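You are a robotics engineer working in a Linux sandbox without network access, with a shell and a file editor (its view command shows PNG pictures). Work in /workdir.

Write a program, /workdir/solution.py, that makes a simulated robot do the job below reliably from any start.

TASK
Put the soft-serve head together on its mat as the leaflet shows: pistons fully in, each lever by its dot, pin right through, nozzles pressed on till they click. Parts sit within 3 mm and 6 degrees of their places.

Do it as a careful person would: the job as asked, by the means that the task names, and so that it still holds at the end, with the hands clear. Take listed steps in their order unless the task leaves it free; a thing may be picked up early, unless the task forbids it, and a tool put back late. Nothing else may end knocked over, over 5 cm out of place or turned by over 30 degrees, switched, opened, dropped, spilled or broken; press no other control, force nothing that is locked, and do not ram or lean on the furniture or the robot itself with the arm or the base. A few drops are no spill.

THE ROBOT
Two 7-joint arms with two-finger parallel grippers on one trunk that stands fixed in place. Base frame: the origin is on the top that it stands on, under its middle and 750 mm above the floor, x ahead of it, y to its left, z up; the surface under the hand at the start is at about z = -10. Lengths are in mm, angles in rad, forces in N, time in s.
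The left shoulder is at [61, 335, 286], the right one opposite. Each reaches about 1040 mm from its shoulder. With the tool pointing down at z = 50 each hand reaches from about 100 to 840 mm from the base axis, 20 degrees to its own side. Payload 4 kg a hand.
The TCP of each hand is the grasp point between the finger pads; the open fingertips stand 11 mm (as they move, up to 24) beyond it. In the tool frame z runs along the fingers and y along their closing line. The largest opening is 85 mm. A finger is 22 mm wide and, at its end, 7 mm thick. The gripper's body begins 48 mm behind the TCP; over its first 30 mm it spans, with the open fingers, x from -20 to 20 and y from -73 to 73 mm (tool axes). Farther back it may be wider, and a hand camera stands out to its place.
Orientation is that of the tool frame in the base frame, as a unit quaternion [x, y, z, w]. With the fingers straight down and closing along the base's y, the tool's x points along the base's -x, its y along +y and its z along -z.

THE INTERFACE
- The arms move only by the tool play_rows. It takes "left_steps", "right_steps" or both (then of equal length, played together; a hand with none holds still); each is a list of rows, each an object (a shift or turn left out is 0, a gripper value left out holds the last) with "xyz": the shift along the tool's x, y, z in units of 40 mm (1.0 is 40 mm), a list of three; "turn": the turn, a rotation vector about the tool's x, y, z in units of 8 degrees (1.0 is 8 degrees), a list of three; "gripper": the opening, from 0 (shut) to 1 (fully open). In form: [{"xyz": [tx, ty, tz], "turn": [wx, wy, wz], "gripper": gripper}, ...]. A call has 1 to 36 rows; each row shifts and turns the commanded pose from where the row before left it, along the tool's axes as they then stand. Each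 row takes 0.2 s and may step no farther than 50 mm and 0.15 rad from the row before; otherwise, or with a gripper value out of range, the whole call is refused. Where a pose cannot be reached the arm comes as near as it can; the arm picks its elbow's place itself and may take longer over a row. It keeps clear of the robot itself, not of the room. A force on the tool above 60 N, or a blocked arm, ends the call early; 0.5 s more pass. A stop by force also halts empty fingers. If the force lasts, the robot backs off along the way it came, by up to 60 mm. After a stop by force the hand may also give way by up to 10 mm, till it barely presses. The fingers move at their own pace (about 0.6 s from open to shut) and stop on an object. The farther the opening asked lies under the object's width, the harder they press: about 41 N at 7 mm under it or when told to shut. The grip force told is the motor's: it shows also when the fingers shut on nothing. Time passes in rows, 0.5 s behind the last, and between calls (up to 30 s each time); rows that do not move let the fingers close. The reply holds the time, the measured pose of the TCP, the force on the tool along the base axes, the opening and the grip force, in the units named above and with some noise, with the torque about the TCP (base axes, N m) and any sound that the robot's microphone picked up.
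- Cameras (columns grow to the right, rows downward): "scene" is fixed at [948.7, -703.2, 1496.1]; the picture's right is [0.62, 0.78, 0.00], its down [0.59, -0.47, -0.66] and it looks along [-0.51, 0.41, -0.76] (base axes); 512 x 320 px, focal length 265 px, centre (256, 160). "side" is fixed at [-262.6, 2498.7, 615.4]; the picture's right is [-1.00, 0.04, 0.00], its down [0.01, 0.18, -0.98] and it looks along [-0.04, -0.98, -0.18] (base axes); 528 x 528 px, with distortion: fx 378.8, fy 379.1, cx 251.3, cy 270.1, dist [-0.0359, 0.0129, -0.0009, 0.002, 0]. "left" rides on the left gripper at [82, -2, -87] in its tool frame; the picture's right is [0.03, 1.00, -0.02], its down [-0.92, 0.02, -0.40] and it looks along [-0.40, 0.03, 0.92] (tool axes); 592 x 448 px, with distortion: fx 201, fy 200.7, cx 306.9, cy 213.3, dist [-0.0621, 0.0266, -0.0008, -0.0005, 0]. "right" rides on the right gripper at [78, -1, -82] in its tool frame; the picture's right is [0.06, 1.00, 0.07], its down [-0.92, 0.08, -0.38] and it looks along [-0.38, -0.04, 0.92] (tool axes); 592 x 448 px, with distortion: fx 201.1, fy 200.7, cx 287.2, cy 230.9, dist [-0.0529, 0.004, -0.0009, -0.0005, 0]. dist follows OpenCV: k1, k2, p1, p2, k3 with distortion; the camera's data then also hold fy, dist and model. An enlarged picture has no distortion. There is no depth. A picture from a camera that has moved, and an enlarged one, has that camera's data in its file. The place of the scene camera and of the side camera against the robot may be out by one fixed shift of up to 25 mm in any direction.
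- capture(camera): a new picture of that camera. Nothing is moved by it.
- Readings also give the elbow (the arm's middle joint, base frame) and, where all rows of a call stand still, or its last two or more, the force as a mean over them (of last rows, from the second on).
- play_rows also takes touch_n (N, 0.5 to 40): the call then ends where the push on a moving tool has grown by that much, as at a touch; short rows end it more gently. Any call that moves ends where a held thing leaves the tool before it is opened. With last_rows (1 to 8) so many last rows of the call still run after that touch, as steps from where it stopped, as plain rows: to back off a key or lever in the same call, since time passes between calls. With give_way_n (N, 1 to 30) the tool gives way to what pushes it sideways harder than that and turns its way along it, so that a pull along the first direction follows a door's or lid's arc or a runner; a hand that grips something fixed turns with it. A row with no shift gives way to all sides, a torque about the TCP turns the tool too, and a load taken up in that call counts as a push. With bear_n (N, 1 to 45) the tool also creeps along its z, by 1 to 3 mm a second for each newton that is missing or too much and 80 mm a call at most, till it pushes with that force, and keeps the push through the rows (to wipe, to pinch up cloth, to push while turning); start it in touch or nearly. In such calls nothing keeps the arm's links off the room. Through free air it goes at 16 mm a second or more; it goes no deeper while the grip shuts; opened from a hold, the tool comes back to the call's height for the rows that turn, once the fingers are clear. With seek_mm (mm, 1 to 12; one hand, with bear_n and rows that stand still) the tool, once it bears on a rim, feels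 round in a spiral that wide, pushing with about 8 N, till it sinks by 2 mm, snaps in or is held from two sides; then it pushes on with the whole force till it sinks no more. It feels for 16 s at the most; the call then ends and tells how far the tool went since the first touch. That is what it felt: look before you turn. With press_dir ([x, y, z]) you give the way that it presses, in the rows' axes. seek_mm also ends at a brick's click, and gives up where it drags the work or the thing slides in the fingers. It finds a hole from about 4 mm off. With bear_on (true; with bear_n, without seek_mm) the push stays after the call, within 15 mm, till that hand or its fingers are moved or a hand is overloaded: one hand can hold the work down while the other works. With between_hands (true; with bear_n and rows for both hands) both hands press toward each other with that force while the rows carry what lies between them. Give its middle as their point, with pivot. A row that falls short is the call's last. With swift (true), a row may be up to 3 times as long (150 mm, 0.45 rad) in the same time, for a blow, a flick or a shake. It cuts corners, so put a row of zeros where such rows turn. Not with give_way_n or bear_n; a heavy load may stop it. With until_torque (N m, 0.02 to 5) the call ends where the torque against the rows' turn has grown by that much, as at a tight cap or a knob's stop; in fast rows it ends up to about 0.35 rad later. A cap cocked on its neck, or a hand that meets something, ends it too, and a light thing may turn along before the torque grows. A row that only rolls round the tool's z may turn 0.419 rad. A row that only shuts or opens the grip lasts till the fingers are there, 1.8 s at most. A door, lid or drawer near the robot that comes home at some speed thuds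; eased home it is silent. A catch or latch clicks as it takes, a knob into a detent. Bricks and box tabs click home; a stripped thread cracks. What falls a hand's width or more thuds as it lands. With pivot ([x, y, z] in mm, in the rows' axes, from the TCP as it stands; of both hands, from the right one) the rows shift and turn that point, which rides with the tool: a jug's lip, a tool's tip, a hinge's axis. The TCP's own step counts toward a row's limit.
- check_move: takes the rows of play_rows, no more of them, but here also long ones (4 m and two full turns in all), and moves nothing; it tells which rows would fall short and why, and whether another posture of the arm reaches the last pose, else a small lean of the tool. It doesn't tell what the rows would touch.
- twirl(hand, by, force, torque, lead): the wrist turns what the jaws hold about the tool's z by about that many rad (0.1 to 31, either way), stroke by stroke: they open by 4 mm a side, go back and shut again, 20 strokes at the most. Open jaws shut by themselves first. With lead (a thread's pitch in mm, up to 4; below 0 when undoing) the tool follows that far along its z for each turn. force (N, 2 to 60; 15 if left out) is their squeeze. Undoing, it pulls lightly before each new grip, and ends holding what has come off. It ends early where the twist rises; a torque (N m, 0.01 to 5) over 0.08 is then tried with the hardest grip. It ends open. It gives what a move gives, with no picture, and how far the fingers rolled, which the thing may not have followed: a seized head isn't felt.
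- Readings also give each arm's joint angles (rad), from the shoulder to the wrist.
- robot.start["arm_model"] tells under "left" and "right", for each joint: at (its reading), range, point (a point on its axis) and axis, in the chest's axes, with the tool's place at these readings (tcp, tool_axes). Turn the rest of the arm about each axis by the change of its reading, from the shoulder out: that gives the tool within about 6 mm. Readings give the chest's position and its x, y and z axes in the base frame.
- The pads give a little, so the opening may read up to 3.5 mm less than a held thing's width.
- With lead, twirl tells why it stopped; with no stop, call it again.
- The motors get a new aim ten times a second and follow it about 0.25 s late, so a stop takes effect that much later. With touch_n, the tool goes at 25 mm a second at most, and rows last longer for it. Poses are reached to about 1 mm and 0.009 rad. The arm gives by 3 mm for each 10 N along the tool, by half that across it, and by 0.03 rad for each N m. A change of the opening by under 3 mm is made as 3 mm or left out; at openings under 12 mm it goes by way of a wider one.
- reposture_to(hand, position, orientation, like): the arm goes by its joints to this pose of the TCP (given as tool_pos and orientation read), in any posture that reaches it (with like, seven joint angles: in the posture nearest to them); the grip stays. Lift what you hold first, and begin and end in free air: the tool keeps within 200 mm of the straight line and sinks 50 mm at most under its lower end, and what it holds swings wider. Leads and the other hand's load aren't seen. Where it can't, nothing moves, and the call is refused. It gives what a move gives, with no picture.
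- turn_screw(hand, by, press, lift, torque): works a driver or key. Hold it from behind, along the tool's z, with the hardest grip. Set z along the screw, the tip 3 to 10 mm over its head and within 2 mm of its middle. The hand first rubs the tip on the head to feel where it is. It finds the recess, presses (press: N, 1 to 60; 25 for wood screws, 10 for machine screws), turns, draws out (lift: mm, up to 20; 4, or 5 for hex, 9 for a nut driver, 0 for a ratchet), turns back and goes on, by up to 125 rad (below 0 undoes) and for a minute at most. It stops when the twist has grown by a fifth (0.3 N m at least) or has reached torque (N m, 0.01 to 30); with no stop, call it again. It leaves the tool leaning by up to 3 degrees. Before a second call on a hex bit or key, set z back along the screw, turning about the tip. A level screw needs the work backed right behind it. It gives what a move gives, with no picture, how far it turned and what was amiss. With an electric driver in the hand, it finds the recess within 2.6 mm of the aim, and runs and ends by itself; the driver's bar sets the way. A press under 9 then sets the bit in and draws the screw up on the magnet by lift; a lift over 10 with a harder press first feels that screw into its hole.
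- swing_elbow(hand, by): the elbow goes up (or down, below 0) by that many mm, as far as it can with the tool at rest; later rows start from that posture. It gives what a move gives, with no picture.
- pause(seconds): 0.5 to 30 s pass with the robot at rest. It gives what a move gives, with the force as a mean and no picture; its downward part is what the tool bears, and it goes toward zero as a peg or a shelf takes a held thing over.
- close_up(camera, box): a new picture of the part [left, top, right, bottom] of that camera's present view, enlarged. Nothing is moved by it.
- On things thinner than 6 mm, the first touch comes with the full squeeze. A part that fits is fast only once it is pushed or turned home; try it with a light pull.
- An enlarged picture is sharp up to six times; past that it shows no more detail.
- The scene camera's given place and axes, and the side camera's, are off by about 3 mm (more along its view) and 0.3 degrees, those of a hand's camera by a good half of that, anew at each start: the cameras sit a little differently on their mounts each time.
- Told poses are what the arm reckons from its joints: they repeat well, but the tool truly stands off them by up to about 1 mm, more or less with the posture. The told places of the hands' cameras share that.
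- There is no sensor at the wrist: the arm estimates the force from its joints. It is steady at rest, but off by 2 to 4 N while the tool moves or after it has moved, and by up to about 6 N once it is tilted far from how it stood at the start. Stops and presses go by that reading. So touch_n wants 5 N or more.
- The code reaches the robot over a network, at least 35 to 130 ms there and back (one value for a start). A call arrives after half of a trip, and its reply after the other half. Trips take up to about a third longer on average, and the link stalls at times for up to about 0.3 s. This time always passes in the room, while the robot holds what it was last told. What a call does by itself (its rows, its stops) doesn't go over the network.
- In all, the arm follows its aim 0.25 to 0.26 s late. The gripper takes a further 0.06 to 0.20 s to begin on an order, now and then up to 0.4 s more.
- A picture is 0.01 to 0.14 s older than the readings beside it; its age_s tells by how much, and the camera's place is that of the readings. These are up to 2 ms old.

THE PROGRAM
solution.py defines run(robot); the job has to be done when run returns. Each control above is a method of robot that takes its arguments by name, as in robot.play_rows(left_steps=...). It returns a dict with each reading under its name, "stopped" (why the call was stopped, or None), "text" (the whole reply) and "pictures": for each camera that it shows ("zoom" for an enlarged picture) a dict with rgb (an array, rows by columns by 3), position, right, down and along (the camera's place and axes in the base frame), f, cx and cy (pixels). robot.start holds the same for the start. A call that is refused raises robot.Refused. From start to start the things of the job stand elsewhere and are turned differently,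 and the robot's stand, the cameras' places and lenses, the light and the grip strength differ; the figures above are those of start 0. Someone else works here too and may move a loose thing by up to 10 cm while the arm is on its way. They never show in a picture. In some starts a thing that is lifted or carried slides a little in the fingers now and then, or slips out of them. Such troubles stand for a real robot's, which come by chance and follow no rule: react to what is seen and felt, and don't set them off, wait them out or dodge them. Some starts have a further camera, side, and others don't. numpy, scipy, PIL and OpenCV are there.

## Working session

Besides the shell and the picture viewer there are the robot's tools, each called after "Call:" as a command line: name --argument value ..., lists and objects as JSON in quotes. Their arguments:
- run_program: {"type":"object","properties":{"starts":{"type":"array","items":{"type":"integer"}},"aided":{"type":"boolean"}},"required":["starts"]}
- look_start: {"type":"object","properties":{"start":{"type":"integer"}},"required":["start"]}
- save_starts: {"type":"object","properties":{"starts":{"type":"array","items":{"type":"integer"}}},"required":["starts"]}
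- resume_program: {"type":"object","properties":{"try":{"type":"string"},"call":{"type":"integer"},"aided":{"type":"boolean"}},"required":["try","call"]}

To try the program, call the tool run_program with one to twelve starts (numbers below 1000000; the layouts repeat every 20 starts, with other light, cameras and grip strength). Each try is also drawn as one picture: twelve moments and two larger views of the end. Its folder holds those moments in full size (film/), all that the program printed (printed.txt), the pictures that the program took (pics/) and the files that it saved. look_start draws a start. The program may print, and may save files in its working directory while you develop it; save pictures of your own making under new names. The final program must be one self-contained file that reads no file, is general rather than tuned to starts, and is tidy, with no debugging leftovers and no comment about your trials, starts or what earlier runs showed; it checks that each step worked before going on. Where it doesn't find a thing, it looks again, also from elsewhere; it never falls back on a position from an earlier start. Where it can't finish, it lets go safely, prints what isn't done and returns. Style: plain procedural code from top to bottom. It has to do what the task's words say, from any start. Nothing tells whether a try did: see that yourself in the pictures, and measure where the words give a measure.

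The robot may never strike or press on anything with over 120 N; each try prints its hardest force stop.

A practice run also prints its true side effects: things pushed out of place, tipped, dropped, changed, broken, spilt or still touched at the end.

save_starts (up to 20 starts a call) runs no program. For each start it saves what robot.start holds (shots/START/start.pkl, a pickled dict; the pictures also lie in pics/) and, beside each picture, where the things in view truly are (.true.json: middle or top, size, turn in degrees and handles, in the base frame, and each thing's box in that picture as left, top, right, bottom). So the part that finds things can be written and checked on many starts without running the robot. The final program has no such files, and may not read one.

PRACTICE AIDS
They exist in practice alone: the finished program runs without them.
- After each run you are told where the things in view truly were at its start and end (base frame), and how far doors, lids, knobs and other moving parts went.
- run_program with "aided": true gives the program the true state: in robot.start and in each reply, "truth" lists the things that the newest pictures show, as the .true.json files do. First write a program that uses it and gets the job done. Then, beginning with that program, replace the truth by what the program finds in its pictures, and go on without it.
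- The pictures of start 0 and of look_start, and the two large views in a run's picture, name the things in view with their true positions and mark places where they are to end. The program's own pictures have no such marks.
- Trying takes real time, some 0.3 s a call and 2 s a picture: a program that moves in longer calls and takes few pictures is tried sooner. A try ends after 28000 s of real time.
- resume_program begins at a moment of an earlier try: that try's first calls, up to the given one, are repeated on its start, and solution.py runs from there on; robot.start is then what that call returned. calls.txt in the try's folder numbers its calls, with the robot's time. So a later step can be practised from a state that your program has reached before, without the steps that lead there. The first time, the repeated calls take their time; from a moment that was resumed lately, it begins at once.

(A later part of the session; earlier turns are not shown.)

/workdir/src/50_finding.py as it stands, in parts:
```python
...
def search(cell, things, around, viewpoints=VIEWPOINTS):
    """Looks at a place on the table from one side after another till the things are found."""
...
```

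```bash
cd /workdir && cat src/30_vision.py src/50_finding.py; sed -n 110,221p src/10_geometry.py
```

```text
# ---------------------------------------------------------------- pictures

def mounted(told, mount):
    """A camera's true pose, from the told one and its shift and turn on its mount."""
    return told @ frame(mount[:3], turn(mount[3:]))


def as_view(picture, mount=np.zeros(6), screens=()):
    """A picture with its camera's pose. Screens are (shape, pose) pairs that block the view."""
    axes = np.stack([picture["right"], picture["down"], picture["along"]], 1)
    told = frame(picture["position"], axes_along(axes[:, 2], axes[:, 0]))
    lens = np.array([[picture["f"], 0, picture["cx"] - 0.5],
                     [0, picture.get("fy", picture["f"]), picture["cy"] - 0.5], [0, 0, 1]])
    rgb = np.ascontiguousarray(picture["rgb"], np.uint8)
    if picture.get("dist") is not None:
        rgb = cv2.undistort(rgb, lens, np.array(picture["dist"], float))
    tone = cv2.GaussianBlur((rgb.astype(np.float32) / 255) ** 0.8, (0, 0), 0.9)
    slopes = [cv2.Sobel(tone, cv2.CV_32F, *order, scale=0.125) for order in ((1, 0), (0, 1))]
    return Record(rgb=rgb, slopes=slopes, lens=lens, told=told, pose=mounted(told, mount),
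                  screens=list(screens))


def project(view, points):
    local = apply(inverse(view.pose), points)
    return (local / np.maximum(local[..., 2:], 1.0)) @ view.lens[:2].T


def ray(view, pixels):
    pixels = np.asarray(pixels, float)
    flat = (pixels - view.lens[:2, 2]) / np.diag(view.lens)[:2]
    return unit(np.concatenate([flat, np.ones_like(flat[..., :1])], -1)) @ view.pose[:3, :3].T


def on_level(view, pixels, height):
    """Where the rays of pixels meet a level plane."""
    eye, rays = view.pose[:3, 3], ray(view, pixels)
    return eye + rays * (height - eye[2]) / np.minimum(rays[..., 2:], -1e-3)


def in_picture(view, pixels, border=3):
    size = np.array(view.rgb.shape[1::-1])
    return ((pixels > border) & (pixels < size - 1 - border)).all(-1)


def sample(image, pixels):
    pixels = np.asarray(pixels, np.float32)
    return cv2.remap(image, pixels[..., 0], pixels[..., 1], cv2.INTER_LINEAR)


def visible(view, points, screens):
    """Indices of the points that show in the view."""
    keep = np.flatnonzero(in_picture(view, project(view, points)))
    for form, pose in list(screens) + view.screens:
        if len(keep) and form.hulls:
            keep = keep[~hides(form, pose, view.pose[:3, 3], points[keep])]
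    return keep


def match_edges(view, form, pose, reach, screens=()):
    """Looks for the picture's edges within reach of those that the shape would show.

    Gives each edge point with the direction in which it was searched, how far off the
    picture's edge lies, how clear that is, and the size of a pixel there.
    """
    eye = view.pose[:3, 3]
    points, directions, weights = outline(form, pose, eye)
    index = np.flatnonzero(weights > 0)
    index = index[visible(view, points[index], [(form, pose), *screens])]
    if len(index) < 4:
        return None
    points, directions, weights = points[index], directions[index], weights[index]
    sideways = unit(np.cross(directions, points - eye))
    pixels = project(view, points)
    tangent = unit(project(view, points + 0.1 * directions) - pixels)
    normal = tangent[:, ::-1] * [-1, 1]
    pixel_size = 0.1 / dot(project(view, points + 0.1 * sideways) - pixels, normal)
    span = max(2.0, reach / np.median(np.abs(pixel_size)))
    steps = np.arange(-int(span) - 2, int(span) + 3)
    track = pixels[:, None] + steps[:, None] * normal[:, None]
    along_u, along_v = (sample(slope, track) for slope in view.slopes)
    across = norm(along_u * normal[:, None, :1] + along_v * normal[:, None, 1:])
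    askew = norm(along_u * tangent[:, None, :1] + along_v * tangent[:, None, 1:])
    before, here, after = across[:, :-2], across[:, 1:-1], across[:, 2:]
    strength = np.maximum(here - 2 * askew[:, 1:-1] - 0.003, 0) * (here >= before) * (here > after)
    best = (np.sqrt(strength) * np.exp(-0.7 * (steps[1:-1] / span) ** 2)).argmax(1)
    at = np.arange(len(points)), best
    fine = (after[at] - before[at]) / np.maximum(4 * here[at] - 2 * (before[at] + after[at]), 1e-6)
    return Record(index=index, points=points, sideways=sideways, weights=weights,
                  off=(steps[1:-1][best] + np.clip(fine, -0.5, 0.5)) * pixel_size,
                  clarity=strength[at] / (strength[at] + 0.012), pixel=np.abs(pixel_size))


def best_step(matches, slopes, reach, stiffness, rest=0.0):
    """Robust least squares: the change of the unknowns that brings the matched edges together."""
    step = np.zeros(len(stiffness))
    for _ in range(4):
        left, right = np.diag(stiffness), np.multiply(stiffness, rest)
        for m, slope in zip(matches, slopes):
            misses = (m.off - slope @ step) / np.maximum(0.25 * reach, 0.6 * m.pixel)
            weighted = slope.T * m.weights * m.clarity / (0.04 + m.pixel ** 2) / (1 + misses ** 2)
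            left, right = left + weighted @ slope, right + weighted @ m.off
        step = np.linalg.solve(left, right)
    return step


# How firmly a fit is held to its first guess, in shift along and in turn about the shape's own axes.
FREE = (0.3, 0.3, 0.3, 300, 300, 300)
LEVEL = (0.3, 0.3, 0.3, 1e12, 1e12, 300)
CLOSE = (10, 10, 10, 8e3, 8e3, 8e3)
SHIFT_ONLY = (30, 30, 30, 1e12, 1e12, 1e12)
GUIDED = (300, 300, 10, 1e12, 1e12, 1e12)
STANDING = (1, 1, 100, 1e12, 1e12, 300)


def fit_pose(views, form, pose, reaches, screens=(), hold=FREE):
    """Moves the shape till its edges lie on those in the views, looking ever less far for them."""
    total, axes = np.zeros(6), pose[:3, :3]
    for reach in reaches:
        matches = [m for view in views if (m := match_edges(view, form, pose, reach, screens))]
        centre = middle(form, pose)
        slopes = [np.c_[m.sideways @ axes, np.cross(m.points - centre, m.sideways) @ axes] for m in matches]
        step = best_step(matches, slopes, reach, hold, -total)
        pose, total = shifted(turned(pose, axes @ step[3:], centre), axes @ step[:3]), total + step
    return pose


# Scores of ever better sightings. SURE is what it takes to count a part as seen.
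FAINT, SURE, FAIR, CLEAR, SHARP = 0.22, 0.3, 0.38, 0.42, 0.52


def count_edges(views, form, pose, reach=0.7, screens=()):
    """How much of the shape's edges the views confirm, and how much they should show."""
    counts = np.zeros(2)
    for view in views:
        if m := match_edges(view, form, pose, reach, screens):
            near = np.exp(-0.5 * (m.off / np.maximum(0.7 * reach, m.pixel)) ** 2)
            counts += (m.weights * m.clarity * near).sum(), m.weights.sum()
    return counts


def edge_score(views, form, pose, reach=0.7, screens=()):
    """The share of the shape's edges that the views confirm."""
    found, wanted = count_edges(views, form, pose, reach, screens)
    return found / (wanted + 5)


# ---------------------------------------------------------------- colours
# A tint is log(red / green), log(blue / green) and log brightness, against the table top.

TINTS = {
    "brown": ((0.47, -0.35, -0.70), (0.20, 0.35, 0.35)),
    "yellow": ((0.06, -0.90, 0.10), (0.15, 0.38, 0.35)),
    "pink": ((0.55, 0.13, 0.00), (0.22, 0.22, 0.35)),
    "blue": ((-0.50, 0.55, -0.30), (0.28, 0.25, 0.40)),
    "black": ((0.04, -0.06, -1.10), (0.16, 0.17, 0.55)),
    "green": ((-0.33, -0.14, -0.25), (0.12, 0.15, 0.45)),
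    "white": ((-0.02, -0.05, 0.60), (0.13, 0.15, 0.28)),
    "paper": ((-0.04, 0.07, 0.48), (0.11, 0.11, 0.32)),
    "steel": ((0.02, -0.18, 0.00), (0.22, 0.30, 0.70)),
    "grey": ((0.00, 0.00, -0.05), (0.12, 0.12, 0.40)),
    "mat": ((-0.04, -0.09, -0.85), (0.12, 0.14, 0.35)),
}
BRIGHTEST = 0.7


def tint_of(rgb):
    mix = np.float32([[1, 0, 1 / 3], [-1, -1, 1 / 3], [0, 1, 1 / 3]])
    return np.log(rgb.astype(np.float32) + 4) @ mix


def level_grid(centre, radius, spacing, height):
    ticks = np.arange(-radius, radius + 1, spacing)
    xs, ys = np.meshgrid(centre[0] + ticks, centre[1] + ticks)
    return np.stack([xs, ys, np.full(xs.shape, float(height))], -1)


def look_round(cell, hand):
    """A whole view, with the table top's tint and a mask of where the hands don't block it."""
    view = look(cell, hand)
    rows, columns = view.rgb.shape[:2]
    pixels = np.stack(np.meshgrid(np.arange(4, columns, 8), np.arange(4, rows, 8)), -1)
    free = np.zeros(pixels.shape[:2], np.uint8)
    free.flat[visible(view, view.pose[:3, 3] + 900 * ray(view, pixels).reshape(-1, 3), [])] = 1
    free = cv2.resize(free, (columns, rows)) * (view.rgb.max(2) > 0)
    view.free = cv2.erode(free, np.ones((5, 5))).astype(np.float32)
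    spots = project(view, level_grid((600, 0), 560, 28, cell.table)[:, 10:-10])
    tints = tint_of(sample(view.rgb, spots))[sample(view.free, spots) > 0.9]
    usual = np.float32([0.08, -0.07, 4.95])
    crowd = np.exp(-0.5 * norm((tints[:, None] - tints) / (0.04, 0.04, 0.2)) ** 2).sum(1)
    crowd *= np.exp(-0.5 * norm((tints - usual) / (0.15, 0.15, 0.4)) ** 2)
    view.grey = tints[crowd.argmax()] if len(tints) else usual
    return view


def likeness(view, rgb, colour):
    centre, spread = np.float32(TINTS[colour])
    tint = np.minimum(tint_of(rgb) - view.grey, np.float32([np.inf, np.inf, BRIGHTEST]))
    return np.exp(-0.5 * norm((tint - centre) / spread) ** 2)


# ---------------------------------------------------------------- finding the big things

def rectangle(half_x, half_y, z):
    along = np.linspace(-1, 1, 7)[:-1]
    side = np.c_[along, np.ones(6)]
    corners = np.vstack([side, -side, side[:, ::-1] * [1, -1], side[:, ::-1] * [-1, 1]])
    return np.c_[corners * [half_x, half_y], np.full(24, z)]


SHEET = frame(axes=turn(-27 * DEG * Y)) @ frame(148 * Z, axes_along(X, Y))
PATCHES = {
    "block": [(rectangle(72, 30, 52), "white", 1), (rectangle(104, 88, 0) + 10 * Y, "mat", 1)],
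    "lever board": [(rectangle(118, 98, 9), "green", 1), (rectangle(145, 125, 0), "green", -1)],
    "piston board": [(rectangle(118, 88, 9), "green", 1), (rectangle(145, 115, 0), "green", -1)],
    "leaflet": [(apply(SHEET, rectangle(195, 133, 0)), "paper", 1.2),
                (apply(SHEET, rectangle(226, 164, 0)), "paper", -1)],
}


def level_guesses(cell, thing, views, around, radius):
    """Poses on the table at which the views show the thing's colours, the likeliest first."""
    places = level_grid(around, radius, 16, cell.table).reshape(-1, 3)
    turns = [turn(angle * DEG * Z) for angle in range(0, 360, 10)]
    scores = np.zeros((len(turns), len(places)))
    for view, (points, colour, weight) in itertools.product(views, PATCHES[thing.kind]):
        evidence = cv2.blur((likeness(view, view.rgb, colour) - 0.35) * view.free, (3, 3))
        local = np.float32(apply(inverse(view.pose), places) @ view.lens.T)
        for score, axes in zip(scores, turns):
            offsets = thing.scale * points @ axes.T @ view.pose[:3, :3] @ view.lens.T
            rays = local[:, None] + np.float32(offsets)
            score += weight * sample(evidence, rays[..., :2] / np.maximum(rays[..., 2:], 1)).mean(1)
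    best = scores.max(1)
    peaks = np.flatnonzero((best >= np.roll(best, 1)) & (best >= np.roll(best, -1)))
    return [frame(places[scores[i].argmax()], turns[i])
            for i in peaks[np.argsort(-best[peaks])][:4] if best[i] >= best.max() - 0.3 * abs(best.max())]


def find_level(cell, thing, views, around, radius):
    """Finds a big thing that stands level on the table. Tells if it did."""
    guesses = [thing.pose]
    if thing.pose is None:
        guesses = [shifted(guess, shift) for guess in level_guesses(cell, thing, views, around, radius)
                   for shift in level_grid((0, 0), 12, 12, 0).reshape(-1, 3)]
    pose = best_fit(views, thing.form, guesses, 11, 16, hold=STANDING if cell.parts else LEVEL)
    found, wanted = count_edges(views, thing.form, pose, 2)
    if found > max(30, wanted * (0.3 if thing is cell.leaflet else 0.15)):
        thing.pose = pose
    return thing.pose is not None


def calibrate(cell, pad_views, block_views):
    """Fits how the cameras sit on the hands, and the block's pose and size, to views of the
    hands' own open pads and of the block.

    The unknowns: each camera's shift and turn on its mount, the block's shift, turn and
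    growth, and a small shift of each view for what the arm doesn't know of its own place.
    """
    block = cell.block
    stiffness = np.r_[[25, 25, 8, 3e6, 3e6, 3e6] * 2, [0.1] * 5, [250] * 3 * len(block_views)]
    total = np.r_[cell.mount["left"], cell.mount["right"], np.zeros(len(stiffness) - 12)]
    for reach in (3.5, 3, 2.5, 2, 1.5, 1, 0.7, 0.7):
        targets = [(view, block.form, block.pose) for view in block_views]
        targets += [(view, PADS, view.tool) for view in pad_views]
        matches, slopes = [], []
        for i, (view, form, pose) in enumerate(targets):
            if m := match_edges(view, form, pose, reach):
                slope = np.zeros((len(m.off), len(total)))
                first, axes = 6 * HANDS.index(view.hand), view.pose[:3, :3]
                swings = np.cross(m.points - view.pose[:3, 3], m.sideways)
                slope[:, first:first + 6] = -np.c_[m.sideways @ axes, swings @ axes]
                if i < len(block_views):
                    arms = m.points - pose[:3, 3]
                    slope[:, 12:17] = np.c_[m.sideways, np.cross(arms, m.sideways) @ Z, dot(arms, m.sideways)]
                    slope[:, 17 + 3 * i:20 + 3 * i] = -m.sideways
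                matches.append(m)
                slopes.append(slope)
        step = best_step(matches, slopes, reach, stiffness, -total)
        total += step
        if block_views:
            block.pose = shifted(turned(block.pose, step[15] * Z, block.pose[:3, 3]), step[12:15])
            resize(block, block.scale * (1 + step[16]))
        cell.mount = dict(zip(HANDS, total[:12].reshape(2, 6)))
        slacks = list(total[17:].reshape(-1, 3)) + [0] * len(pad_views)
        for view, slack in zip(block_views + pad_views, slacks):
            view.pose = shifted(mounted(view.told, cell.mount[view.hand]), slack)


def along_rays(pose, place, views, slides):
    """The pose slid along each view's line of sight to a place."""
    return [shifted(pose, slide * unit(view.pose[:3, 3] - place)) for view in views for slide in slides]


def size_block(cell, views):
    """Gives the roughly placed block the size and pose that suit the views best."""
    block, fits = cell.block, []
    guesses = along_rays(block.pose, middle(block.form, block.pose), views[:2], range(-48, 49, 4))
    guesses += [guess @ frame(axes=turn(np.pi * Z)) for guess in guesses]
    for scale in np.arange(0.91, 1.1, 0.03):
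        resize(block, scale)
        pose = best_fit(views, block.form, guesses, 7, 5, hold=LEVEL)
        fits.append((edge_score(views, block.form, pose, 1.5), scale, pose))
    _, scale, block.pose = max(fits, key=lambda fit: fit[0])
    resize(block, scale)


# ---------------------------------------------------------------- finding the parts
< truncated lines 307-325 >
...gElement(cv2.MORPH_ELLIPSE, (9, 9))
    upper, lower = (cv2.morphologyEx(shade, way, disc) for way in (cv2.MORPH_CLOSE, cv2.MORPH_OPEN))
    darks, lights = (cv2.blur(np.minimum(step / 0.16, 1) ** 2 * (upper < -0.25) * (lower < -0.6), (5, 5))
                     for step in (upper - shade, shade - lower))
    return np.sqrt(np.abs(darks * lights))


def blobs(cell, view, part, around, radius):
    """Places and headings, just over the table, where the view shows something like the part."""
    length, width, _ = part.scale * np.array(BLOBS[part.kind])
    unclaimed = view.free.copy()
    for thing in known(cell):
        share = 0 if thing.colour == part.colour else {"block": 0.5, "leaflet": 0.2}.get(thing.kind, 1)
        pixels = project(view, apply(thing.pose, thing.form.skin))
        pixels = pixels[in_picture(view, pixels, -300)]
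        if share < 1 and len(pixels):
            cover = cv2.fillConvexPoly(np.ones_like(unclaimed), cv2.convexHull(np.int32(pixels)), share)
            unclaimed *= cv2.erode(cover, np.ones((3, 3)))
    grid = level_grid(around, radius, 2, cell.table + 20)
    pixels = project(view, grid)
    plan = sample(view.rgb, pixels)
    ground = cv2.medianBlur(plan, 2 * int(width) + 5)
    oddness = norm(tint_of(plan) - tint_of(ground)) ** 2
    alike = likeness(view, plan, part.colour)
    rivals = sum(likeness(view, plan, colour) for colour in COLOURS if colour != part.colour)
    evidence = alike ** 2 / (alike + rivals + 0.01) * oddness / (oddness + 0.015) * sample(unclaimed, pixels)
    evidence *= np.minimum(1, 3 * sum(likeness(view, ground, colour) for colour in {"grey", "green", "mat", "white"} - {part.colour}))
    evidence *= 1 - 0.5 * likeness(view, ground, part.colour)
    if part.colour == "black":
        by_block = norm(grid - cell.block.pose[:3, 3]) < 165
        evidence += by_block * (2 * gloss(view, plan) * sample(unclaimed, pixels) - 0.5 * evidence)
    angles = np.linspace(0, np.pi, int(6 + 2.5 * length / width), endpoint=False)
    size = 2 * int((length + width) / 4 + 8)
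    responses = []
    for angle in angles:
        core = bar(length, width, angle, size)
        rim = bar(length + 16, width + 16, angle, size) - bar(length + 4, width + 4, angle, size)
        ends = bar(length + 26, width, angle, size) - bar(length + 8, width, angle, size)
        responses.append(cv2.filter2D(evidence, -1, core / core.sum() - rim / rim.sum() - 0.6 * ends / ends.sum()))
    response, which = np.max(responses, 0), np.argmax(responses, 0)
    floor = max(0.08, 0.35 * response.max())
    while response.max() > floor:
        at = np.unravel_index(response.argmax(), response.shape)
        yield grid[at], heading(angles[which[at]])
        local = np.abs((grid - grid[at]) @ turn(angles[which[at]] * Z))
        response[(local[..., 0] < 0.9 * length) & (local[..., 1] < width + 4)] = 0


def meeting(first, second):
    """Where the rays of two sightings come nearest, and how near."""
    eyes = [sighting.view.pose[:3, 3] for sighting in (first, second)]
    runs = np.linalg.lstsq(np.c_[first.ray, -second.ray], eyes[1] - eyes[0])[0]
    one, other = eyes[0] + runs[0] * first.ray, eyes[1] + runs[1] * second.ray
    return (one + other) / 2, norm(one - other)


def rolls_of(part, step):
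    return [turn(roll * DEG * Z) for roll in range(0, 360, step if part.kind == "lever" else 360)]


def part_guesses(part, centre, sightings):
    """The ways in which a part may lie or stand with its coloured stretch at about the centre."""
    length, width, height = part.scale * np.array(BLOBS[part.kind])
    if length > 2 * width:
        axes = [Z] + [turn(angle * DEG * unit(np.cross(s.along, s.ray))) @ s.along
                      for s in sightings for angle in range(0, 360, 15)]
        centres = [centre]
    else:
        axes = [Z, -Z] + [slope_up(a, e) for e in range(-60, 61, 20) for a in range(0, 360, 15 + abs(e) // 4)]
        one, other = (s.ray for s in sightings)
        centres = [centre + step * unit(one + other) / norm(one - other) for step in (-3, 0, 3)]
    return [frame(place, axes_along(axis, Z) @ roll) @ frame(-height * Z)
            for place in centres for axis in axes for roll in rolls_of(part, 30)]


def look_alikes(part, pose, views):
    """Poses that might be mistaken for this one: slid, rolled, end for end, askew or nearer."""
    height = part.scale * BLOBS[part.kind][2]
    slides = np.arange(-2 - height // 15, 3 + height // 15) * 2.5
    changes = [frame(slide * Z, flip @ roll) for flip in (np.eye(3), turn(np.pi * X))
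               for roll in rolls_of(part, 20) for slide in (slides if part.kind != "lever" else [0])]
    changes += [frame(2.5 * jolt[:3], turn(jolt[3:] * 3.5 / height)) for jolt in JOLTS]
    return ([pose @ frame(height * Z) @ change @ frame(-height * Z) for change in changes]
            + along_rays(pose, apply(pose, height * Z), views, range(-15, 16, 3)))


def best_fit(views, form, poses, reach, count, screens=(), hold=FREE):
    """Fits ever fewer of the guessed poses ever more closely. Gives the best one."""
    for keep, shares in ((count, (1, 0.8)), (count // 3 + 1, (0.6, 0.45)), (count // 8 + 1, (0.3, 0.2))):
        poses = sorted(poses, key=lambda pose: -edge_score(views, form, pose, reach * shares[0]))
        poses = [fit_pose(views, form, pose, reach * np.array(shares), screens * (keep < 9), hold)
                 for pose in poses[:keep]]
    return max(poses, key=lambda pose: edge_score(views, form, pose, 0.18 * reach))


def screens_near(cell, place, but=()):
    return [(t.form, t.pose) for t in known(cell, but) if distance_to(t.form, t.pose, [place])[0] < 90]


def may_be(cell, part, first, second):
    """Whether two sightings meet over the table, at a place where no such part is known yet."""
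    centre, miss = meeting(first, second)
    return (miss < 9 + BLOBS[part.kind][0] / 15 and norm(first.ray - second.ray) > 0.2
            and -8 < centre[2] - cell.table < 140
            and all(distance_to(t.form, t.pose, [centre])[0] > 2 for t in known(cell) if t.kind == part.kind))


def lacks_star(part, pose, view, screens):
    """Whether the view would look onto the tip of a nozzle so placed, and shows no white star there."""
    centre, cone = (apply(pose, part.scale * (radius * spokes(12) + z * Z)) for z, radius in ((23, 2), (20, 12)))
    if unit(view.pose[:3, 3] - centre[0]) @ pose[:3, 2] < 0.65:
        return False
    star, dark = np.median(sample(view.rgb, project(view, np.array([centre, cone]))), (1, 2))
    return star < 1.45 * dark and len(visible(view, centre, screens)) == len(centre)


def recognise(cell, part, sightings):
    """Gives the part its pose if two sightings show it."""
    centre = meeting(*sightings)[0]
    views, screens = [s.view for s in sightings], screens_near(cell, centre)
    pose = best_fit(views, part.form, part_guesses(part, centre, sightings), 5, 48, screens)
    for reach in (4, 3):
        pose = best_fit(views, part.form, look_alikes(part, pose, views), reach, 16, screens)
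    if part.kind == "nozzle" and any(lacks_star(part, pose, view, screens) for view in views):
        pose = fit_pose(views, part.form, pose @ frame(18 * part.scale * Z, turn(np.pi * X)), (3, 2, 1), screens)
    refits = [fit_pose([view], part.form, pose, (1.5, 1), hold=SHIFT_ONLY) for view in views]
    score = min(edge_score([view], part.form, refit, 0.8, screens) for view, refit in zip(views, refits))
    least = FAIR if part.kind in ("nozzle", "stopper") and part.attempts < 4 else SURE
    if score > least and lowest(part.form, pose) > cell.table - 6:
        part.pose = pose


def missing(things):
    return [thing for thing in things if thing.pose is None]


def spot(cell, hand, wide, parts, around, earlier):
    """Looks closely at whatever may be one of these like parts, and pairs it with earlier sightings."""
    margin = 1.25 * norm(parts[0].form.skin - BLOBS[parts[0].kind][2] * Z).max() + 6
    sightings = []
    for place, along in itertools.islice(blobs(cell, wide, parts[0], around, 330), len(parts) + 6):
        new = Record(ray=unit(place - wide.pose[:3, 3]), along=along, view=wide)
        partners = [old for old in earlier if may_be(cell, parts[0], old, new)]
        if missing(parts) and (partners or len(sightings) < len(parts) + 2):
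            new.view = look_at(cell, hand, place, margin)
            sightings.append(new)
            for old in sorted(partners, key=lambda old: meeting(old, new)[1])[:2]:
                if missing(parts) and may_be(cell, parts[0], old, new):
                    recognise(cell, missing(parts)[0], (old, new))
    earlier += sightings


VIEWPOINTS = [(-80, 66, 320), (100, 68, 320), (180, 62, 270), (0, 74, 250), (-130, 48, 250), (130, 48, 250)]


def search(cell, things, around, viewpoints=VIEWPOINTS):
    """Looks at a place on the table from one side after another till the things are found."""
    hand = max(HANDS, key=lambda hand: (cell.held[hand] is None, around[1] * SIDE[hand]))
    around, wides, sightings = np.r_[around[:2], cell.table], [], collections.defaultdict(list)
    for azimuth, elevation, distance in viewpoints:
        if missing(things) and watch(cell, hand, around, slope_up(azimuth * SIDE[hand], elevation), distance):
            wides.append(look_round(cell, hand))
            for thing in things:
                if thing.kind in PATCHES:
                    find_level(cell, thing, wides, around, 170)
            for colour in dict.fromkeys(thing.colour for thing in missing(things) if thing.colour):
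                parts = [thing for thing in missing(things) if thing.colour == colour]
                spot(cell, hand, wides[-1], parts, around, sightings[colour])


    hulls = [np.c_[h[:, :3] @ axes.T, scale * h[:, 3] + h[:, :3] @ axes.T @ origin]
             for h in form.hulls]
    return shape(edges, walls, hulls, apply(pose, scale * form.skin))


def fractions(length, spacing):
    count = max(1, int(length / spacing + 0.37))
    return (np.arange(count)[:, None] + 0.5) / count


def spokes(count):
    angles = 2 * np.pi * np.arange(count) / count
    return np.c_[np.cos(angles), np.sin(angles), np.zeros(count)]


def box(xs, ys, zs, spacing=2.5):
    spans = np.sort(np.array([xs, ys, zs], float), axis=1)
    sizes, axes = spans[:, 1] - spans[:, 0], np.eye(3)
    edges = []
    for (a, b, c), i, j in itertools.product([(0, 1, 2), (1, 2, 0), (2, 0, 1)], (0, 1), (0, 1)):
        steps = spans[a, 0] + sizes[a] * fractions(sizes[a], spacing)
        points = steps * axes[a] + spans[b, i] * axes[b] + spans[c, j] * axes[c]
        rest = np.r_[axes[a], (2 * i - 1) * axes[b], (2 * j - 1) * axes[c]]
        edges.append(np.c_[points, np.tile(rest, (len(points), 1))])
    ticks = [np.linspace(*span, 2 + int(size / spacing / 1.5)) for span, size in zip(spans, sizes)]
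    grid = np.stack(np.meshgrid(*ticks), -1).reshape(-1, 3)
    skin = grid[((grid == spans[:, 0]) | (grid == spans[:, 1])).any(1)]
    hull = np.c_[np.r_[-axes, axes], np.r_[-spans[:, 0], spans[:, 1]]]
    return shape(np.vstack(edges), hulls=[hull], skin=skin)


def circle(centre, normal, radius):
    """A dot or the mouth of a hole on a flat face."""
    out = spokes(20)
    up = np.tile(Z, (20, 1))
    flat = shape(np.c_[radius * out, np.cross(Z, out), up, up])
    return placed(flat, frame(centre, axes_along(normal, X)))


def lathe(profile, spacing=2.0):
    """A round body about z, from (z, radius) pairs with z rising."""
    profile = np.array(profile, float)
    closed = np.r_[[[profile[0, 0], 0]], profile, [[profile[-1, 0], 0]]]
    runs = unit(np.diff(closed, axis=0))
    out, sides = spokes(24), spokes(12)
    edges, walls, hulls, skin = [], [], [], [closed[[0, -1], :1] * Z]
    for (z, radius), below, above in zip(profile, runs, runs[1:]):
        edges.append(np.c_[radius * out + z * Z, np.cross(Z, out),
                           below[0] * out - below[1] * Z, above[0] * out - above[1] * Z])
        skin.append(radius * out + z * Z)
    for (z0, r0), (z1, r1) in zip(profile, profile[1:]):
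        if z1 > z0:
            taper = (r1 - r0) / (z1 - z0)
            for z in z0 + (z1 - z0) * fractions(z1 - z0, spacing)[:, 0]:
                walls.append([0, 0, z, 0, 0, 1, r0 + taper * (z - z0), taper])
            for z in z0 + (z1 - z0) * fractions(z1 - z0, 2 * spacing)[:, 0]:
                skin.append((r0 + taper * (z - z0)) * sides + z * Z)
            mantle = np.c_[sides - taper * Z, np.full(12, 0.98 * r0 - taper * z0)]
            hulls.append(np.r_[mantle / np.hypot(1, taper), [[0, 0, -1, -z0], [0, 0, 1, z1]]])
    return shape(np.vstack(edges), walls, hulls, np.vstack(skin))


def middle(form, pose):
    return apply(pose, (form.skin.min(0) + form.skin.max(0)) / 2)


def lowest(form, pose):
    return (form.skin @ pose[2, :3]).min() + pose[2, 3]


def distance_to(form, pose, points):
    """How far points lie outside a shape, at least; below 0 they are inside."""
    heights = apply(inverse(pose), points) @ form.planes[:, :3].T - form.planes[:, 3]
    return np.maximum.reduceat(heights, form.firsts, axis=1).min(1)


def hides(form, pose, eye, points):
    """Which of the points the shape hides from the eye."""
    into = inverse(pose)
    normals, offsets = form.planes[:, :3], form.planes[:, 3] - 0.4
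    near = apply(into, points) @ normals.T - offsets
    far = apply(into, eye) @ normals.T - offsets
    crossing = near / (near - far + 1e-9)
    enters = np.maximum.reduceat(np.where(near > far, crossing, 0), form.firsts, axis=1)
    leaves = np.minimum.reduceat(np.where(near > far, 1, crossing), form.firsts, axis=1)
    return ((np.maximum(enters, 0) < leaves) & (leaves < 1)).any(1)


def outline(form, pose, eye):
    """Places, directions and weights of a shape's edges as seen from the eye."""
    eye = apply(inverse(pose), eye)
    edges, walls = form.edges, form.walls
    view = unit(eye - edges[:, :3])
    first, second = dot(view, edges[:, 6:9]), dot(view, edges[:, 9:])
    flatness = dot(edges[:, 6:9], edges[:, 9:])
    crease = np.where(flatness > 0.999, first > 0.2, np.where(flatness < 0.5, 0.4, 0.1))
    weights = np.where(np.minimum(first, second) > 0, crease, np.maximum(first, second) > 0)
    centre, axis, radius, taper = walls[:, :3], walls[:, 3:6], walls[:, 6:7], walls[:, 7:]
    height = dot(eye - centre, axis)[:, None]
    across = eye - centre - height * axis
    cosine = (radius + taper * height) / np.maximum(norm(across)[:, None], 1e-6)
    sine = np.sqrt(np.maximum(1 - cosine ** 2, 0))
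    points, directions, weights = [edges[:, :3]], [edges[:, 3:6]], [weights]
    for side in (-1, 1):
        out = cosine * unit(across) + side * sine * np.cross(axis, unit(across))
        points.append(centre + radius * out)
        directions.append(axis + taper * out)
        weights.append(1.0 * (sine[:, 0] > 0.1))
    return (apply(pose, np.vstack(points)), np.vstack(directions) @ pose[:3, :3].T,
            np.concatenate(weights))
```

```bash
cd /workdir && n=$(grep -n "fit_part  nozzle" runs/032_start180/log.txt | tail -1 | cut -d: -f1); sed -n "$n,$((n+60))p" runs/032_start180/log.txt | grep -E "glide|press|TEXT" | cut -c1-210 | head -24
```

```text
 555.5 #314 c125 . . .  glide right 25 10 True off [ 0.1  -0.57 -0.06] rot [-0.04 -0.22  0.13] F [ 1.79  1.56 -0.6 ] oth [0.69 0.13 0.3 ] [ 534.4 -348.6   38.3]
 583.0 #330 c127 . . .  glide right 14 8.5 True off [ 1.12 -6.5  -0.34] rot [-0.34  0.18 -0.32] F [ 0.28 -6.71 -0.4 ] oth [-0.61  2.83  2.8 ] seat[ 1.13 -0.42  6.62] tilt[-0.31  0.35]
 583.0 #330 c127 . .  press  {'right': array([-0.56,  0.83, -0.  ]), 'left': array([ 0.56, -0.83,  0.  ])} 40 10.62 [ 0.4  1.2 -1.9] 
 583.9 #331 c127 . . .  glide right 60 True off [  1.26 -10.35  -0.36] rot [-0.75 -0.04 -0.37] F [ 1.6  -7.61 -0.4 ] oth [-1.12 12.6   3.9 ] seat[ 0.95 -0.42  6.47] tilt[-0.37  0.75]
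 584.7 #332 c127 . . .  glide right 60 True off [  1.07 -15.25  -0.5 ] rot [-1.34  0.03 -0.51] F [ -1.28 -13.64   2.3 ] oth [ 2.04 19.04  1.5 ] seat[ 0.5  -0.58  6.42] tilt[-0.47  1.01]
 585.5 #333 c127 . . .  glide right 60 True off [  1.18 -20.3   -0.76] rot [-1.82 -0.05 -0.89] F [ -0.54 -19.33   0.4 ] oth [ 3.77 23.91  1.5 ] seat[ 0.89 -0.67  4.91] tilt[-0.73  0.96]
 586.4 #334 c127 . . .  glide right 60 True off [  1.56 -23.71  -1.04] rot [-1.75  0.06 -0.96] F [ -2.96 -22.89  -0.2 ] oth [ 2.83 24.3  -0.1 ] seat[ 1.12 -0.53  1.32] tilt[-0.47  0.4 ]
 587.3 #335 c127 . . .  glide right 60 True off [  2.02 -31.36  -1.01] rot [-2.15  0.08 -1.09] F [ -2.18 -28.86   1.  ] oth [ 2.58 30.88 -0.4 ] seat[ 1.18 -0.22  1.23] tilt[-0.47  0.76]
 587.3 #336 c127 . . . .  TEXT play_rows stopped in row 1 (right hand): the arm was blocked; the commanded pose is now the measured one
 588.6 #336 c127 . . .  glide right 60 False off [  2.46 -37.82  -1.24] rot [-3.25  0.07 -1.21] F [ 1.19 -0.92 -1.1 ] oth [0.98 1.63 1.5 ] seat[ 1.26 -0.7   1.94] tilt[-0.47  1.53]
 589.5 #337 c127 . . .  glide right 50 True off [ 0.68 -0.96 -0.44] rot [-0.23 -0.28 -0.11] F [ 3.51 -1.05 -1.4 ] oth [0.72 0.35 0.8 ] seat[ 0.82 -0.5   2.42] tilt[-0.11  0.23]
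 589.5 #337 c127 . .  press -> False
 594.6 #342 c127 .  press_home  nozzle 
 607.9 #352 c128 . .  glide right 16 9 True off [ 0.89 -4.02 -0.01] rot [-0.33  0.01 -0.17] F [ 1.88 -5.49 -1.8 ] oth [1.1  0.69 0.5 ] [ 543.5 -277.4   37.1]
 607.9 #352 c128 . .  press  {'right': array([-0.58,  0.82, -0.  ]), 'left': array([ 0.58, -0.82,  0.  ])} 50 9.00 [ 0.6 -0.6  0.3] 
 608.8 #353 c128 . . .  glide right 60 True off [ 1.14 -8.78  0.08] rot [-0.57  0.02 -0.3 ] F [ 1.83 -9.37 -1.8 ] oth [-0.35 10.77  2.1 ] [ 543.3 -277.3   37.2]
 609.6 #354 c128 . . .  glide right 60 True off [  0.62 -15.06   0.19] rot [-1.18 -0.01 -0.84] F [ -0.59 -14.88  -0.3 ] oth [ 0.26 18.05  3.6 ] [ 542.5 -278.2   37.2]
 610.4 #355 c128 . . .  glide right 60 True off [  0.65 -21.19   0.23] rot [-1.65 -0.12 -1.4 ] F [ -1.58 -20.43   0.6 ] oth [ 2.63 23.48  2.2 ] [ 543.1 -277.8   37.1]
 611.3 #356 c128 . . .  glide right 60 True off [  1.29 -27.35  -0.11] rot [-1.92  0.01 -1.61] F [ -0.65 -26.23   0.7 ] oth [ 3.21 29.68  4.3 ] [ 543.9 -277.2   36.7]
 612.2 #357 c128 . . .  glide right 60 True off [  2.04 -33.33  -0.96] rot [-2.58 -0.14 -1.56] F [ -0.42 -32.15  -1.3 ] oth [ 2.8  37.94  6.7 ] [ 544.1 -276.5   36.2]
 612.2 #358 c128 . . . .  TEXT play_rows heard: snap / stopped in row 1 (right hand): the arm was blocked; the commanded pose is now the measured one
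 613.5 #358 c128 . . .  glide right 60 False off [  2.55 -38.66  -0.48] rot [-2.7  -0.29 -2.26] F [ 0.83 -1.08 -0.2 ] oth [1.59 2.43 1.6 ] [ 543.9 -277.7   37.5]
 614.3 #359 c128 . . .  glide right 50 True off [ 0.67 -0.54  0.19] rot [-0.06  0.12  0.15] F [ 1.55 -1.1   0.5 ] oth [0.59 3.26 1.9 ] [ 543.3 -278.3   37.3]
 614.3 #359 c128 . .  press -> True
```

```bash
cd /workdir && python - <<'EOF'
import re,glob,numpy as np
def nums(s): return np.array([float(x) for x in re.findall(r'-?\d+\.?\d*', s)])
for run in sorted(glob.glob('runs/02[78]_start*')+glob.glob('runs/032_start*')):
    for l in open(run+'/log.txt'):
        m=re.search(r'glide (\w+) (25 10|16 9) (\w+) off \[(.*?)\]',l)
        if m:
            o=nums(m[4]); s=np.sort(np.abs(o))
            if (m[2]=='25 10' and m[3]=='True' and s[2]>1.8) or s[1]>1.8: print(run[5:], l[:170].strip())
EOF
n=$(grep -n "LOSE the block" runs/032_start192/log.txt | head -1 | cut -d: -f1); sed -n "$((n-45)),$((n-22))p" runs/032_start192/log.txt | cut -c1-200; sed -n '494,509p' runs/032_start192/calls.txt | tr '\n' ';'
```

```text
027_start151 536.5 #302 c111 . . .  glide right 25 10 True off [-0.42 -0.15  1.88] F [ 0.16 -0.52  3.  ] oth [ 0.48 -0.24  0.5 ] [ 576.  -241.8   23.9]
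027_start158 151.3 #64 c80 . . .  glide left 25 10 True off [0.14 0.13 5.59] F [-3.61  3.09  9.8 ] oth [1.9  1.61 1.2 ] [692.5 111.1  43.1]
032_start182 939.1 #559 c180 . .  glide left 16 9 False off [70.43  0.96  3.4 ] rot [-0.06 -0.2   0.03] F [ 2.24 -0.23 -1.  ] oth [-2.49  0.61 -0.8 ] [763.  253.5  83.5]
032_start183 1219.5 #721 c269 . .  glide left 16 9 False off [78.73  1.37  4.62] rot [ 0.13 -0.31  0.41] F [-0.95  3.11 -1.1 ] oth [ 1.36 -0.45  0.5 ] [745.2 282.6  80. ]
032_start192 858.8 #508 c201 . .  glide right 16 9 False off [61.64 -0.44  3.64] rot [ 0.05 -0.64 -0.35] F [-1.86 -0.54 -0.9 ] oth [-0.23  1.79  0.5 ] [725.4 -67.2  84.4]
032_start196 163.7 #63 c104 . . .  glide left 25 10 True off [0.83 0.15 4.49] rot [-0.14  0.1  -0.21] F [-0.66  0.53  7.9 ] oth [ 0.24 -0.38 -0.2 ] [553.4 422.6  35.9]
032_start196 330.5 #153 c118 . . .  glide left 25 10 True off [0.64 0.36 6.19] rot [0.15 0.12 0.2 ] F [-2.14  0.26  8.7 ] oth [ 1.7  -0.81 -1.1 ] [670.6 509.   37.7]
 816.1 #476 c198 .  insert  right pin {rolls=[<[0. 0. 0.] z[0. 0. 1.] x[0.71 0.71 0.  ]>] short=90.46} 
 820.6 #479 c198 . .  follow block True 0.62 [479] 1 moved [0.02 0.4  0.11] 0.2deg err[-0.01  0.24 -0.72] 
 820.6 #479 c198 . .  follow pin True 0.52 [479] 1 moved [-0.3  -0.2   0.17] 0.4deg err[-0.01 -0.96 -1.47] seat[ -0.55  24.7  167.87] tilt[-0.63  0.07]
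 823.8 #480 c198 . .  enter  [right left] pin {rolls=[<[0. 0. 0.] z[0. 0. 1.] x[0.71 0.71 0.  ]>] short=90.46} 
 823.8 #480 c198 . . .  aim  [right left] pin {rolls=[<[0. 0. 0.] z[0. 0. 1.] x[0.71 0.71 0.  ]>] short=90.46} 
 823.8 #482 c198 . . . .  follow block True 0.61 [481] 1 moved [-0.07 -0.08  0.1 ] 0.1deg err[-0.07  0.17 -0.73] 
 823.8 #482 c198 . . . .  follow pin True 0.47 [481, 482] 1 moved [-0.25  0.28  0.49] 0.6deg err[-0.26 -0.58 -0.78] 
 825.5 #485 c199 . . . .  follow block True 0.63 [484] 1 moved [-0.36  0.09  0.08] 0.1deg err[-0.44  0.25 -0.75] 
 825.5 #485 c199 . . . .  follow pin True 0.54 [484, 485] 1 moved [-0.2   0.06  0.16] 0.2deg err[-0.36 -0.57 -0.6 ] seat[  0.63   1.01 161.79] tilt[-0.13 -0.2 ]
 829.2 #487 c199 . . .  glide right 14 8.5 True off [-0.07 -0.39  0.3 ] rot [-0.1  -0.12 -0.04] F [-0.72  0.25 -3.7 ] oth [-1.68  1.08  1.9 ] seat[ -0.35   0.13 136.27] tilt[-0.04  0.12]
 829.2 #489 c199 . . .  follow block True 0.61 [488] 1 moved [0.15 0.22 0.09] 0.1deg err[-0.28  0.47 -0.74] 
 829.2 #489 c199 . . .  follow pin True 0.62 [488, 489] 1 moved [ 0.06  0.36 -0.47] 0.3deg err[ 0.18 -0.21 -0.46] seat[ -0.57  -0.74 136.2 ] tilt[0.1  0.38]
 829.2 #489 c199 . .  feed  right pin {rolls=[<[0. 0. 0.] z[0. 0. 1.] x[0.71 0.71 0.  ]>] short=90.46} 
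 833.5 #490 c199 . . .  glide right 14 8.5 True off [ 0.58 -0.26 -0.29] rot [-0.1  -0.38  0.1 ] F [-0.16  0.79 -5.1 ] oth [-1.68  1.08  2.  ] seat[-0.43 -0.84 91.87] tilt[0.1  0.38]
 833.5 #491 c199 . . .  follow block True 0.58 [491] 1 moved [ 0.18 -0.33  0.26] 0.2deg err[-0.1   0.14 -0.57] 
 833.5 #491 c199 . .  let_go  right 18.10 
 836.0 #495 c199 . .  follow block False 0.52 [494] 1 moved [0.   0.   0.26] 0.0deg err[-0.1   0.14 -0.57] 
 836.0 #495 c200 . .  follow block True 0.52 [494] 9 moved [ 0.31 -0.23  0.1 ] 0.1deg err[ 0.21 -0.09 -0.73] 
 836.0 #495 c200 . .  follow pin False 0.02 [494, 495] 1 moved [91.32 -6.61 -0.43] 44.9deg err[0.34 0.68 0.29] seat[-0.07 -1.01 91.56] tilt[0.28 0.38]
 836.0 #495 c200 . .  follow pin False 0.02 [494, 495] 8 moved [83.84 -6.04 -0.43] 44.9deg err[0.34 0.68 0.29] seat[-0.07 -1.01 91.56] tilt[0.28 0.38]
 836.0 #495 c200 . .  follow pin True 0.62 [494, 495] 97 moved [ 5.97 -0.64  0.19] 1.4deg err[0.24 0.15 0.9 ] seat[ 1.3   1.83 91.53] tilt[-0.97 -1.08]
 836.0 #495 c200 .  press_home  pin 
 836.0 #495 c200 . .  best_push  right <[ 741.2 -123.    59.3] z[ 1.   -0.08  0.  ] x[ 0.08  1.   -0.  ]> -> <[ 748.7 -123.5   80.7] z[ 0.26 -0.02 -0.97] x[-0.96  0.07 -0.26]>
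 841.5 #498 c201 . .  brace  left pin [<[ 741.8 -123.   129. ] z[ 0.26 -0.02 -0.97] x[-0.96  0.07 -0.26]> <[ 748.7 -123.5   80.7] z[ 0.26 -0.02 -0.97] x[-0.96  0.07 -0.26]> <[ 657.5 -116.6   80.7] z[ 
494 836.0 s close_up;495 836.1 s close_up;496 838.4 s play_rows;497 840.4 s reposture_to;498 841.5 s reposture_to;499 843.1 s play_rows;500 845.5 s reposture_to;501 850.5 s reposture_to;502 851.5 s reposture_to;503 851.6 s close_up;504 853.0 s play_rows;505 854.0 s play_rows;506 854.1 s close_up;507 855.5 s play_rows;508 858.8 s play_rows;509 859.5 s play_rows;
```

```bash
cd /workdir && grep -h "#508 .*TEXT" runs/032_start192/log.txt; cat runs/03*/log.txt runs/028*/log.txt | grep TEXT | sed 's/.*TEXT //; s/row [0-9]*/row N/; s/left hand/X hand/; s/right hand/X hand/; s/[0-9.]\+/N/g' | sort | uniq -c | sort -rn | head -20; for r in runs/032_start*; do n=$(grep -n "press_home  pin" $r/log.txt | head -1 | cut -d: -f1); sed -n "$n,$((n+9))p" $r/log.txt | grep "glide .* 16 9" | cut -c1-170; done;  for r in runs/02[78]_start*; do n=$(grep -n "press_home  pin" $r/log.txt | head -1 | cut -d: -f1); [ -n "$n" ] && sed -n "$n,$((n+9))p" $r/log.txt | grep "glide .* 16 9" | cut -c1-120; done
```

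```text
 855.5 #508 c201 . . .  TEXT play_rows stopped in row 14 (right hand): the force on the tool changed by as much as was asked; the commanded pose now lies on the row's line, as far along as 
    105 play_rows stopped in row N (X hand): the force on the tool changed by as much as was asked; the commanded pose now lies on the row's line, as far along as t
     68 play_rows heard: snap
     47 play_rows stopped in row N (X hand): the force on the tool changed by as much as was asked; the commanded pose now lies on the row's line, as far along as th
     27 play_rows stopped in row N (X hand): the arm was blocked; the commanded pose is now the measured one
      7 play_rows heard: snap / stopped in row N (X hand): the arm was blocked; the commanded pose is now the measured one
      6 play_rows stopped in row N (X hand): the held thing left the tool; the commanded pose is now the measured one
      4 reposture_to heard: thud / stopped (X hand): the held thing left the tool; the commanded pose is now the measured one
      2 reposture_to stopped (X hand): the held thing left the tool; the commanded pose is now the measured one
      1 reposture_to heard: thud, thud, thud
      1 play_rows stopped in row N (X hand): the force on the tool changed by as much as was asked; the commanded pose now lies on the row's line, as far along as 
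      1 play_rows stopped in row N (X hand): the arm was blocked (hand on something outside); the commanded pose is now the measured one
      1 play_rows heard: snap / stopped in row N (X hand): the force on the tool passed its limit at N N (the readings are from after the stop); the commanded pose 
1062.7 #600 c193 . .  glide left 16 9 True off [ 0.64 -0.22  0.74] rot [ 0.08  0.05 -0.19] F [ 0.8   1.27 -0.1 ] oth [0.61 1.17 0.1 ] [ 596.8 -184.9   75.3]
 939.1 #559 c180 . .  glide left 16 9 False off [70.43  0.96  3.4 ] rot [-0.06 -0.2   0.03] F [ 2.24 -0.23 -1.  ] oth [-2.49  0.61 -0.8 ] [763.  253.5  83.5]
1219.5 #721 c269 . .  glide left 16 9 False off [78.73  1.37  4.62] rot [ 0.13 -0.31  0.41] F [-0.95  3.11 -1.1 ] oth [ 1.36 -0.45  0.5 ] [745.2 282.6  80. ]
 865.3 #514 c206 . .  glide left 16 9 True off [ 1.35 -0.3   0.3 ] rot [-0.12  0.03 -0.05] F [ 0.06 -0.31  1.5 ] oth [ 1.4 -0.8  0.5] [656.  -90.7  82.4]
 936.2 #524 c205 . .  glide left 16 9 True off [-0.37 -0.18  0.96] rot [-0.04 -0.06 -0.29] F [ 1.61 -1.38 -0.  ] oth [-0.97  0.81 -0.9 ] [ 525.  -174.8   82.3]
 820.1 #490 c161 . .  glide left 16 9 True off [ 0.21 -0.41 -0.11] rot [-0.04 -0.11 -0.2 ] F [ 0.77  1.06 -0.4 ] oth [-0.27  0.52  1.6 ] [650.9 -93.2  79.2]
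 802.8 #500 c164 . .  glide left 16 9 True off [ 1.76 -0.15  0.21] rot [-0.23 -0.12  0.06] F [ 2.68 -1.02  0.4 ] oth [-0.73 -2.82  0.6 ] [ 722.6 -123.3   76.7]
 858.8 #508 c201 . .  glide right 16 9 False off [61.64 -0.44  3.64] rot [ 0.05 -0.64 -0.35] F [-1.86 -0.54 -0.9 ] oth [-0.23  1.79  0.5 ] [725.4 -67.2  84.4]
 830.0 #518 c171 . .  glide left 16 9 True off [-0.39  0.48  1.11] rot [-0.21 -0.07 -0.07] F [ 2.12  0.04 -1.5 ] oth [0.46 1.25 2.5 ] [730.9 -69.8  73.9]
 924.1 #523 c196 . .  glide right 16 9 True off [0.97 0.69 0.05] rot [-0.13 -0.17 -0.1 ] F [ 0.87 -1.58  0.8 ] oth [-2.17  1.47 -1.7 ] [590.4 213.5  79.4]
 908.4 #534 c181 . .  glide left 16 9 True off [-0.28  1.3   1.29] rot [ 0.14 -0.15 -0.01] F [0.49 0.87 1.1 ] oth [-1.95  2.46  0.2 ] [660.1 279.1  66.4]
1072.0 #611 c206 . .  glide right 16 9 True off [ 0.24  0.52 -0.79] rot [0.06 0.04 0.05] F [-0.61  0.79 -1.6 ] oth [ 2.31 -0.37  2.4 ] [737.3 -84.1  80.9]
 929.0 #528 c174 . .  glide left 16 9 True off [ 0.38 -0.14  0.46] F [ 1.28  0.11 -1.7 ] oth [-1.44  0.72  3.6 ] [ 604.1
1053.3 #574 c166 . .  glide right 16 9 True off [ 0.11  0.02 -0.03] F [ 1.78 -1.62  1.9 ] oth [2.51 0.06 0.7 ] [655.4 -2
 830.3 #513 c141 . .  glide left 16 9 True off [ 1.16 -1.2   0.59] F [ 0.28  0.57 -0.2 ] oth [-1.14  0.56 -0.2 ] [660.7 
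1030.5 #576 c144 . .  glide right 16 9 True off [-0.23 -0.35  0.65] F [-0.4 -0.3  3.2] oth [ 0.51 -1.19  0.8 ] [671.4 -3
 880.0 #500 c152 . .  glide right 16 9 True off [-0.21 -0.38  0.03] F [ 0.42  1.51 -0.1 ] oth [-0.21  0.57  2.2 ] [631.9
1077.4 #627 c165 . .  glide left 16 9 True off [-0.19  0.22 -0.37] F [ 0.55  2.14 -0.1 ] oth [-0.35  0.36  3.2 ] [ 570.4
 976.5 #541 c177 . .  glide right 16 9 True off [ 1.3   0.41 -0.56] F [ 0.96  0.85 -0.7 ] oth [-2.22 -1.61  1.3 ] [665.6
1074.1 #625 c174 . .  glide left 16 9 True off [-0.21  1.02  1.62] F [-0.81 -0.15 -0.4 ] oth [-2.25 -0.65  0.7 ] [723.9 
 968.7 #558 c151 . .  glide left 16 9 True off [-0.26  1.36  0.53] F [ 3.84  0.29 -3.3 ] oth [-1.62  2.24  1.5 ] [730.1 
 865.9 #511 c154 . .  glide right 16 9 True off [ 0.16 -0.81 -1.29] F [ 2.43 -0.11  1.7 ] oth [-1.02  1.79  0.8 ] [670.7
1017.0 #575 c248 . .  glide right 16 9 True off [ 0.63 -0.26  0.17] F [-1.33  0.68 -0.5 ] oth [-2.87  1.33 -0.3 ] [591.1
 879.4 #534 c138 . .  glide right 16 9 True off [ 1.23 -0.98  0.88] F [2.81 1.31 1.5 ] oth [0.58 0.24 3.  ] [748.5 -49.2
 904.2 #547 c135 . .  glide right 16 9 True off [ 0.1  -0.25 -0.09] F [0.63 0.78 0.1 ] oth [-4.34  1.95  0.7 ] [ 645.5 -
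 764.7 #503 c133 . .  glide left 16 9 True off [-0.74  0.9   0.67] F [1.12 0.82 1.4 ] oth [-2.71 -0.08  0.3 ] [696.4 243
 961.5 #535 c226 . .  glide right 16 9 True off [ 0.15  0.21 -0.49] F [3.24 1.3  1.4 ] oth [-0.94 -1.76 -1.4 ] [684.6 22
 826.1 #516 c135 . .  glide left 16 9 True off [0.6  0.09 0.09] F [ 0.06 -0.51  2.1 ] oth [ 0.13  2.8  -1.1 ] [659.1 -79
 945.7 #537 c168 . .  glide left 16 9 True off [0.23 0.87 1.17] F [ 3.35 -0.65 -2.  ] oth [-0.22 -1.18 -0.6 ] [722.6 -72
 993.0 #559 c140 . .  glide left 16 9 True off [-0.65 -0.35  0.85] F [ 2.52  0.75 -1.  ] oth [-0.65  1.02  0.2 ] [ 595.7
 928.8 #576 c136 . .  glide left 16 9 True off [ 0.47 -0.3   0.42] F [ 4.82 -1.82 -2.7 ] oth [-3.53  1.99 -1.2 ] [679.8 
 834.5 #492 c128 . .  glide right 16 9 True off [ 2.48  0.51 -0.94] F [ 0.8 -0.6  0.5] oth [-0.19  1.    0.3 ] [749.8 -9
```

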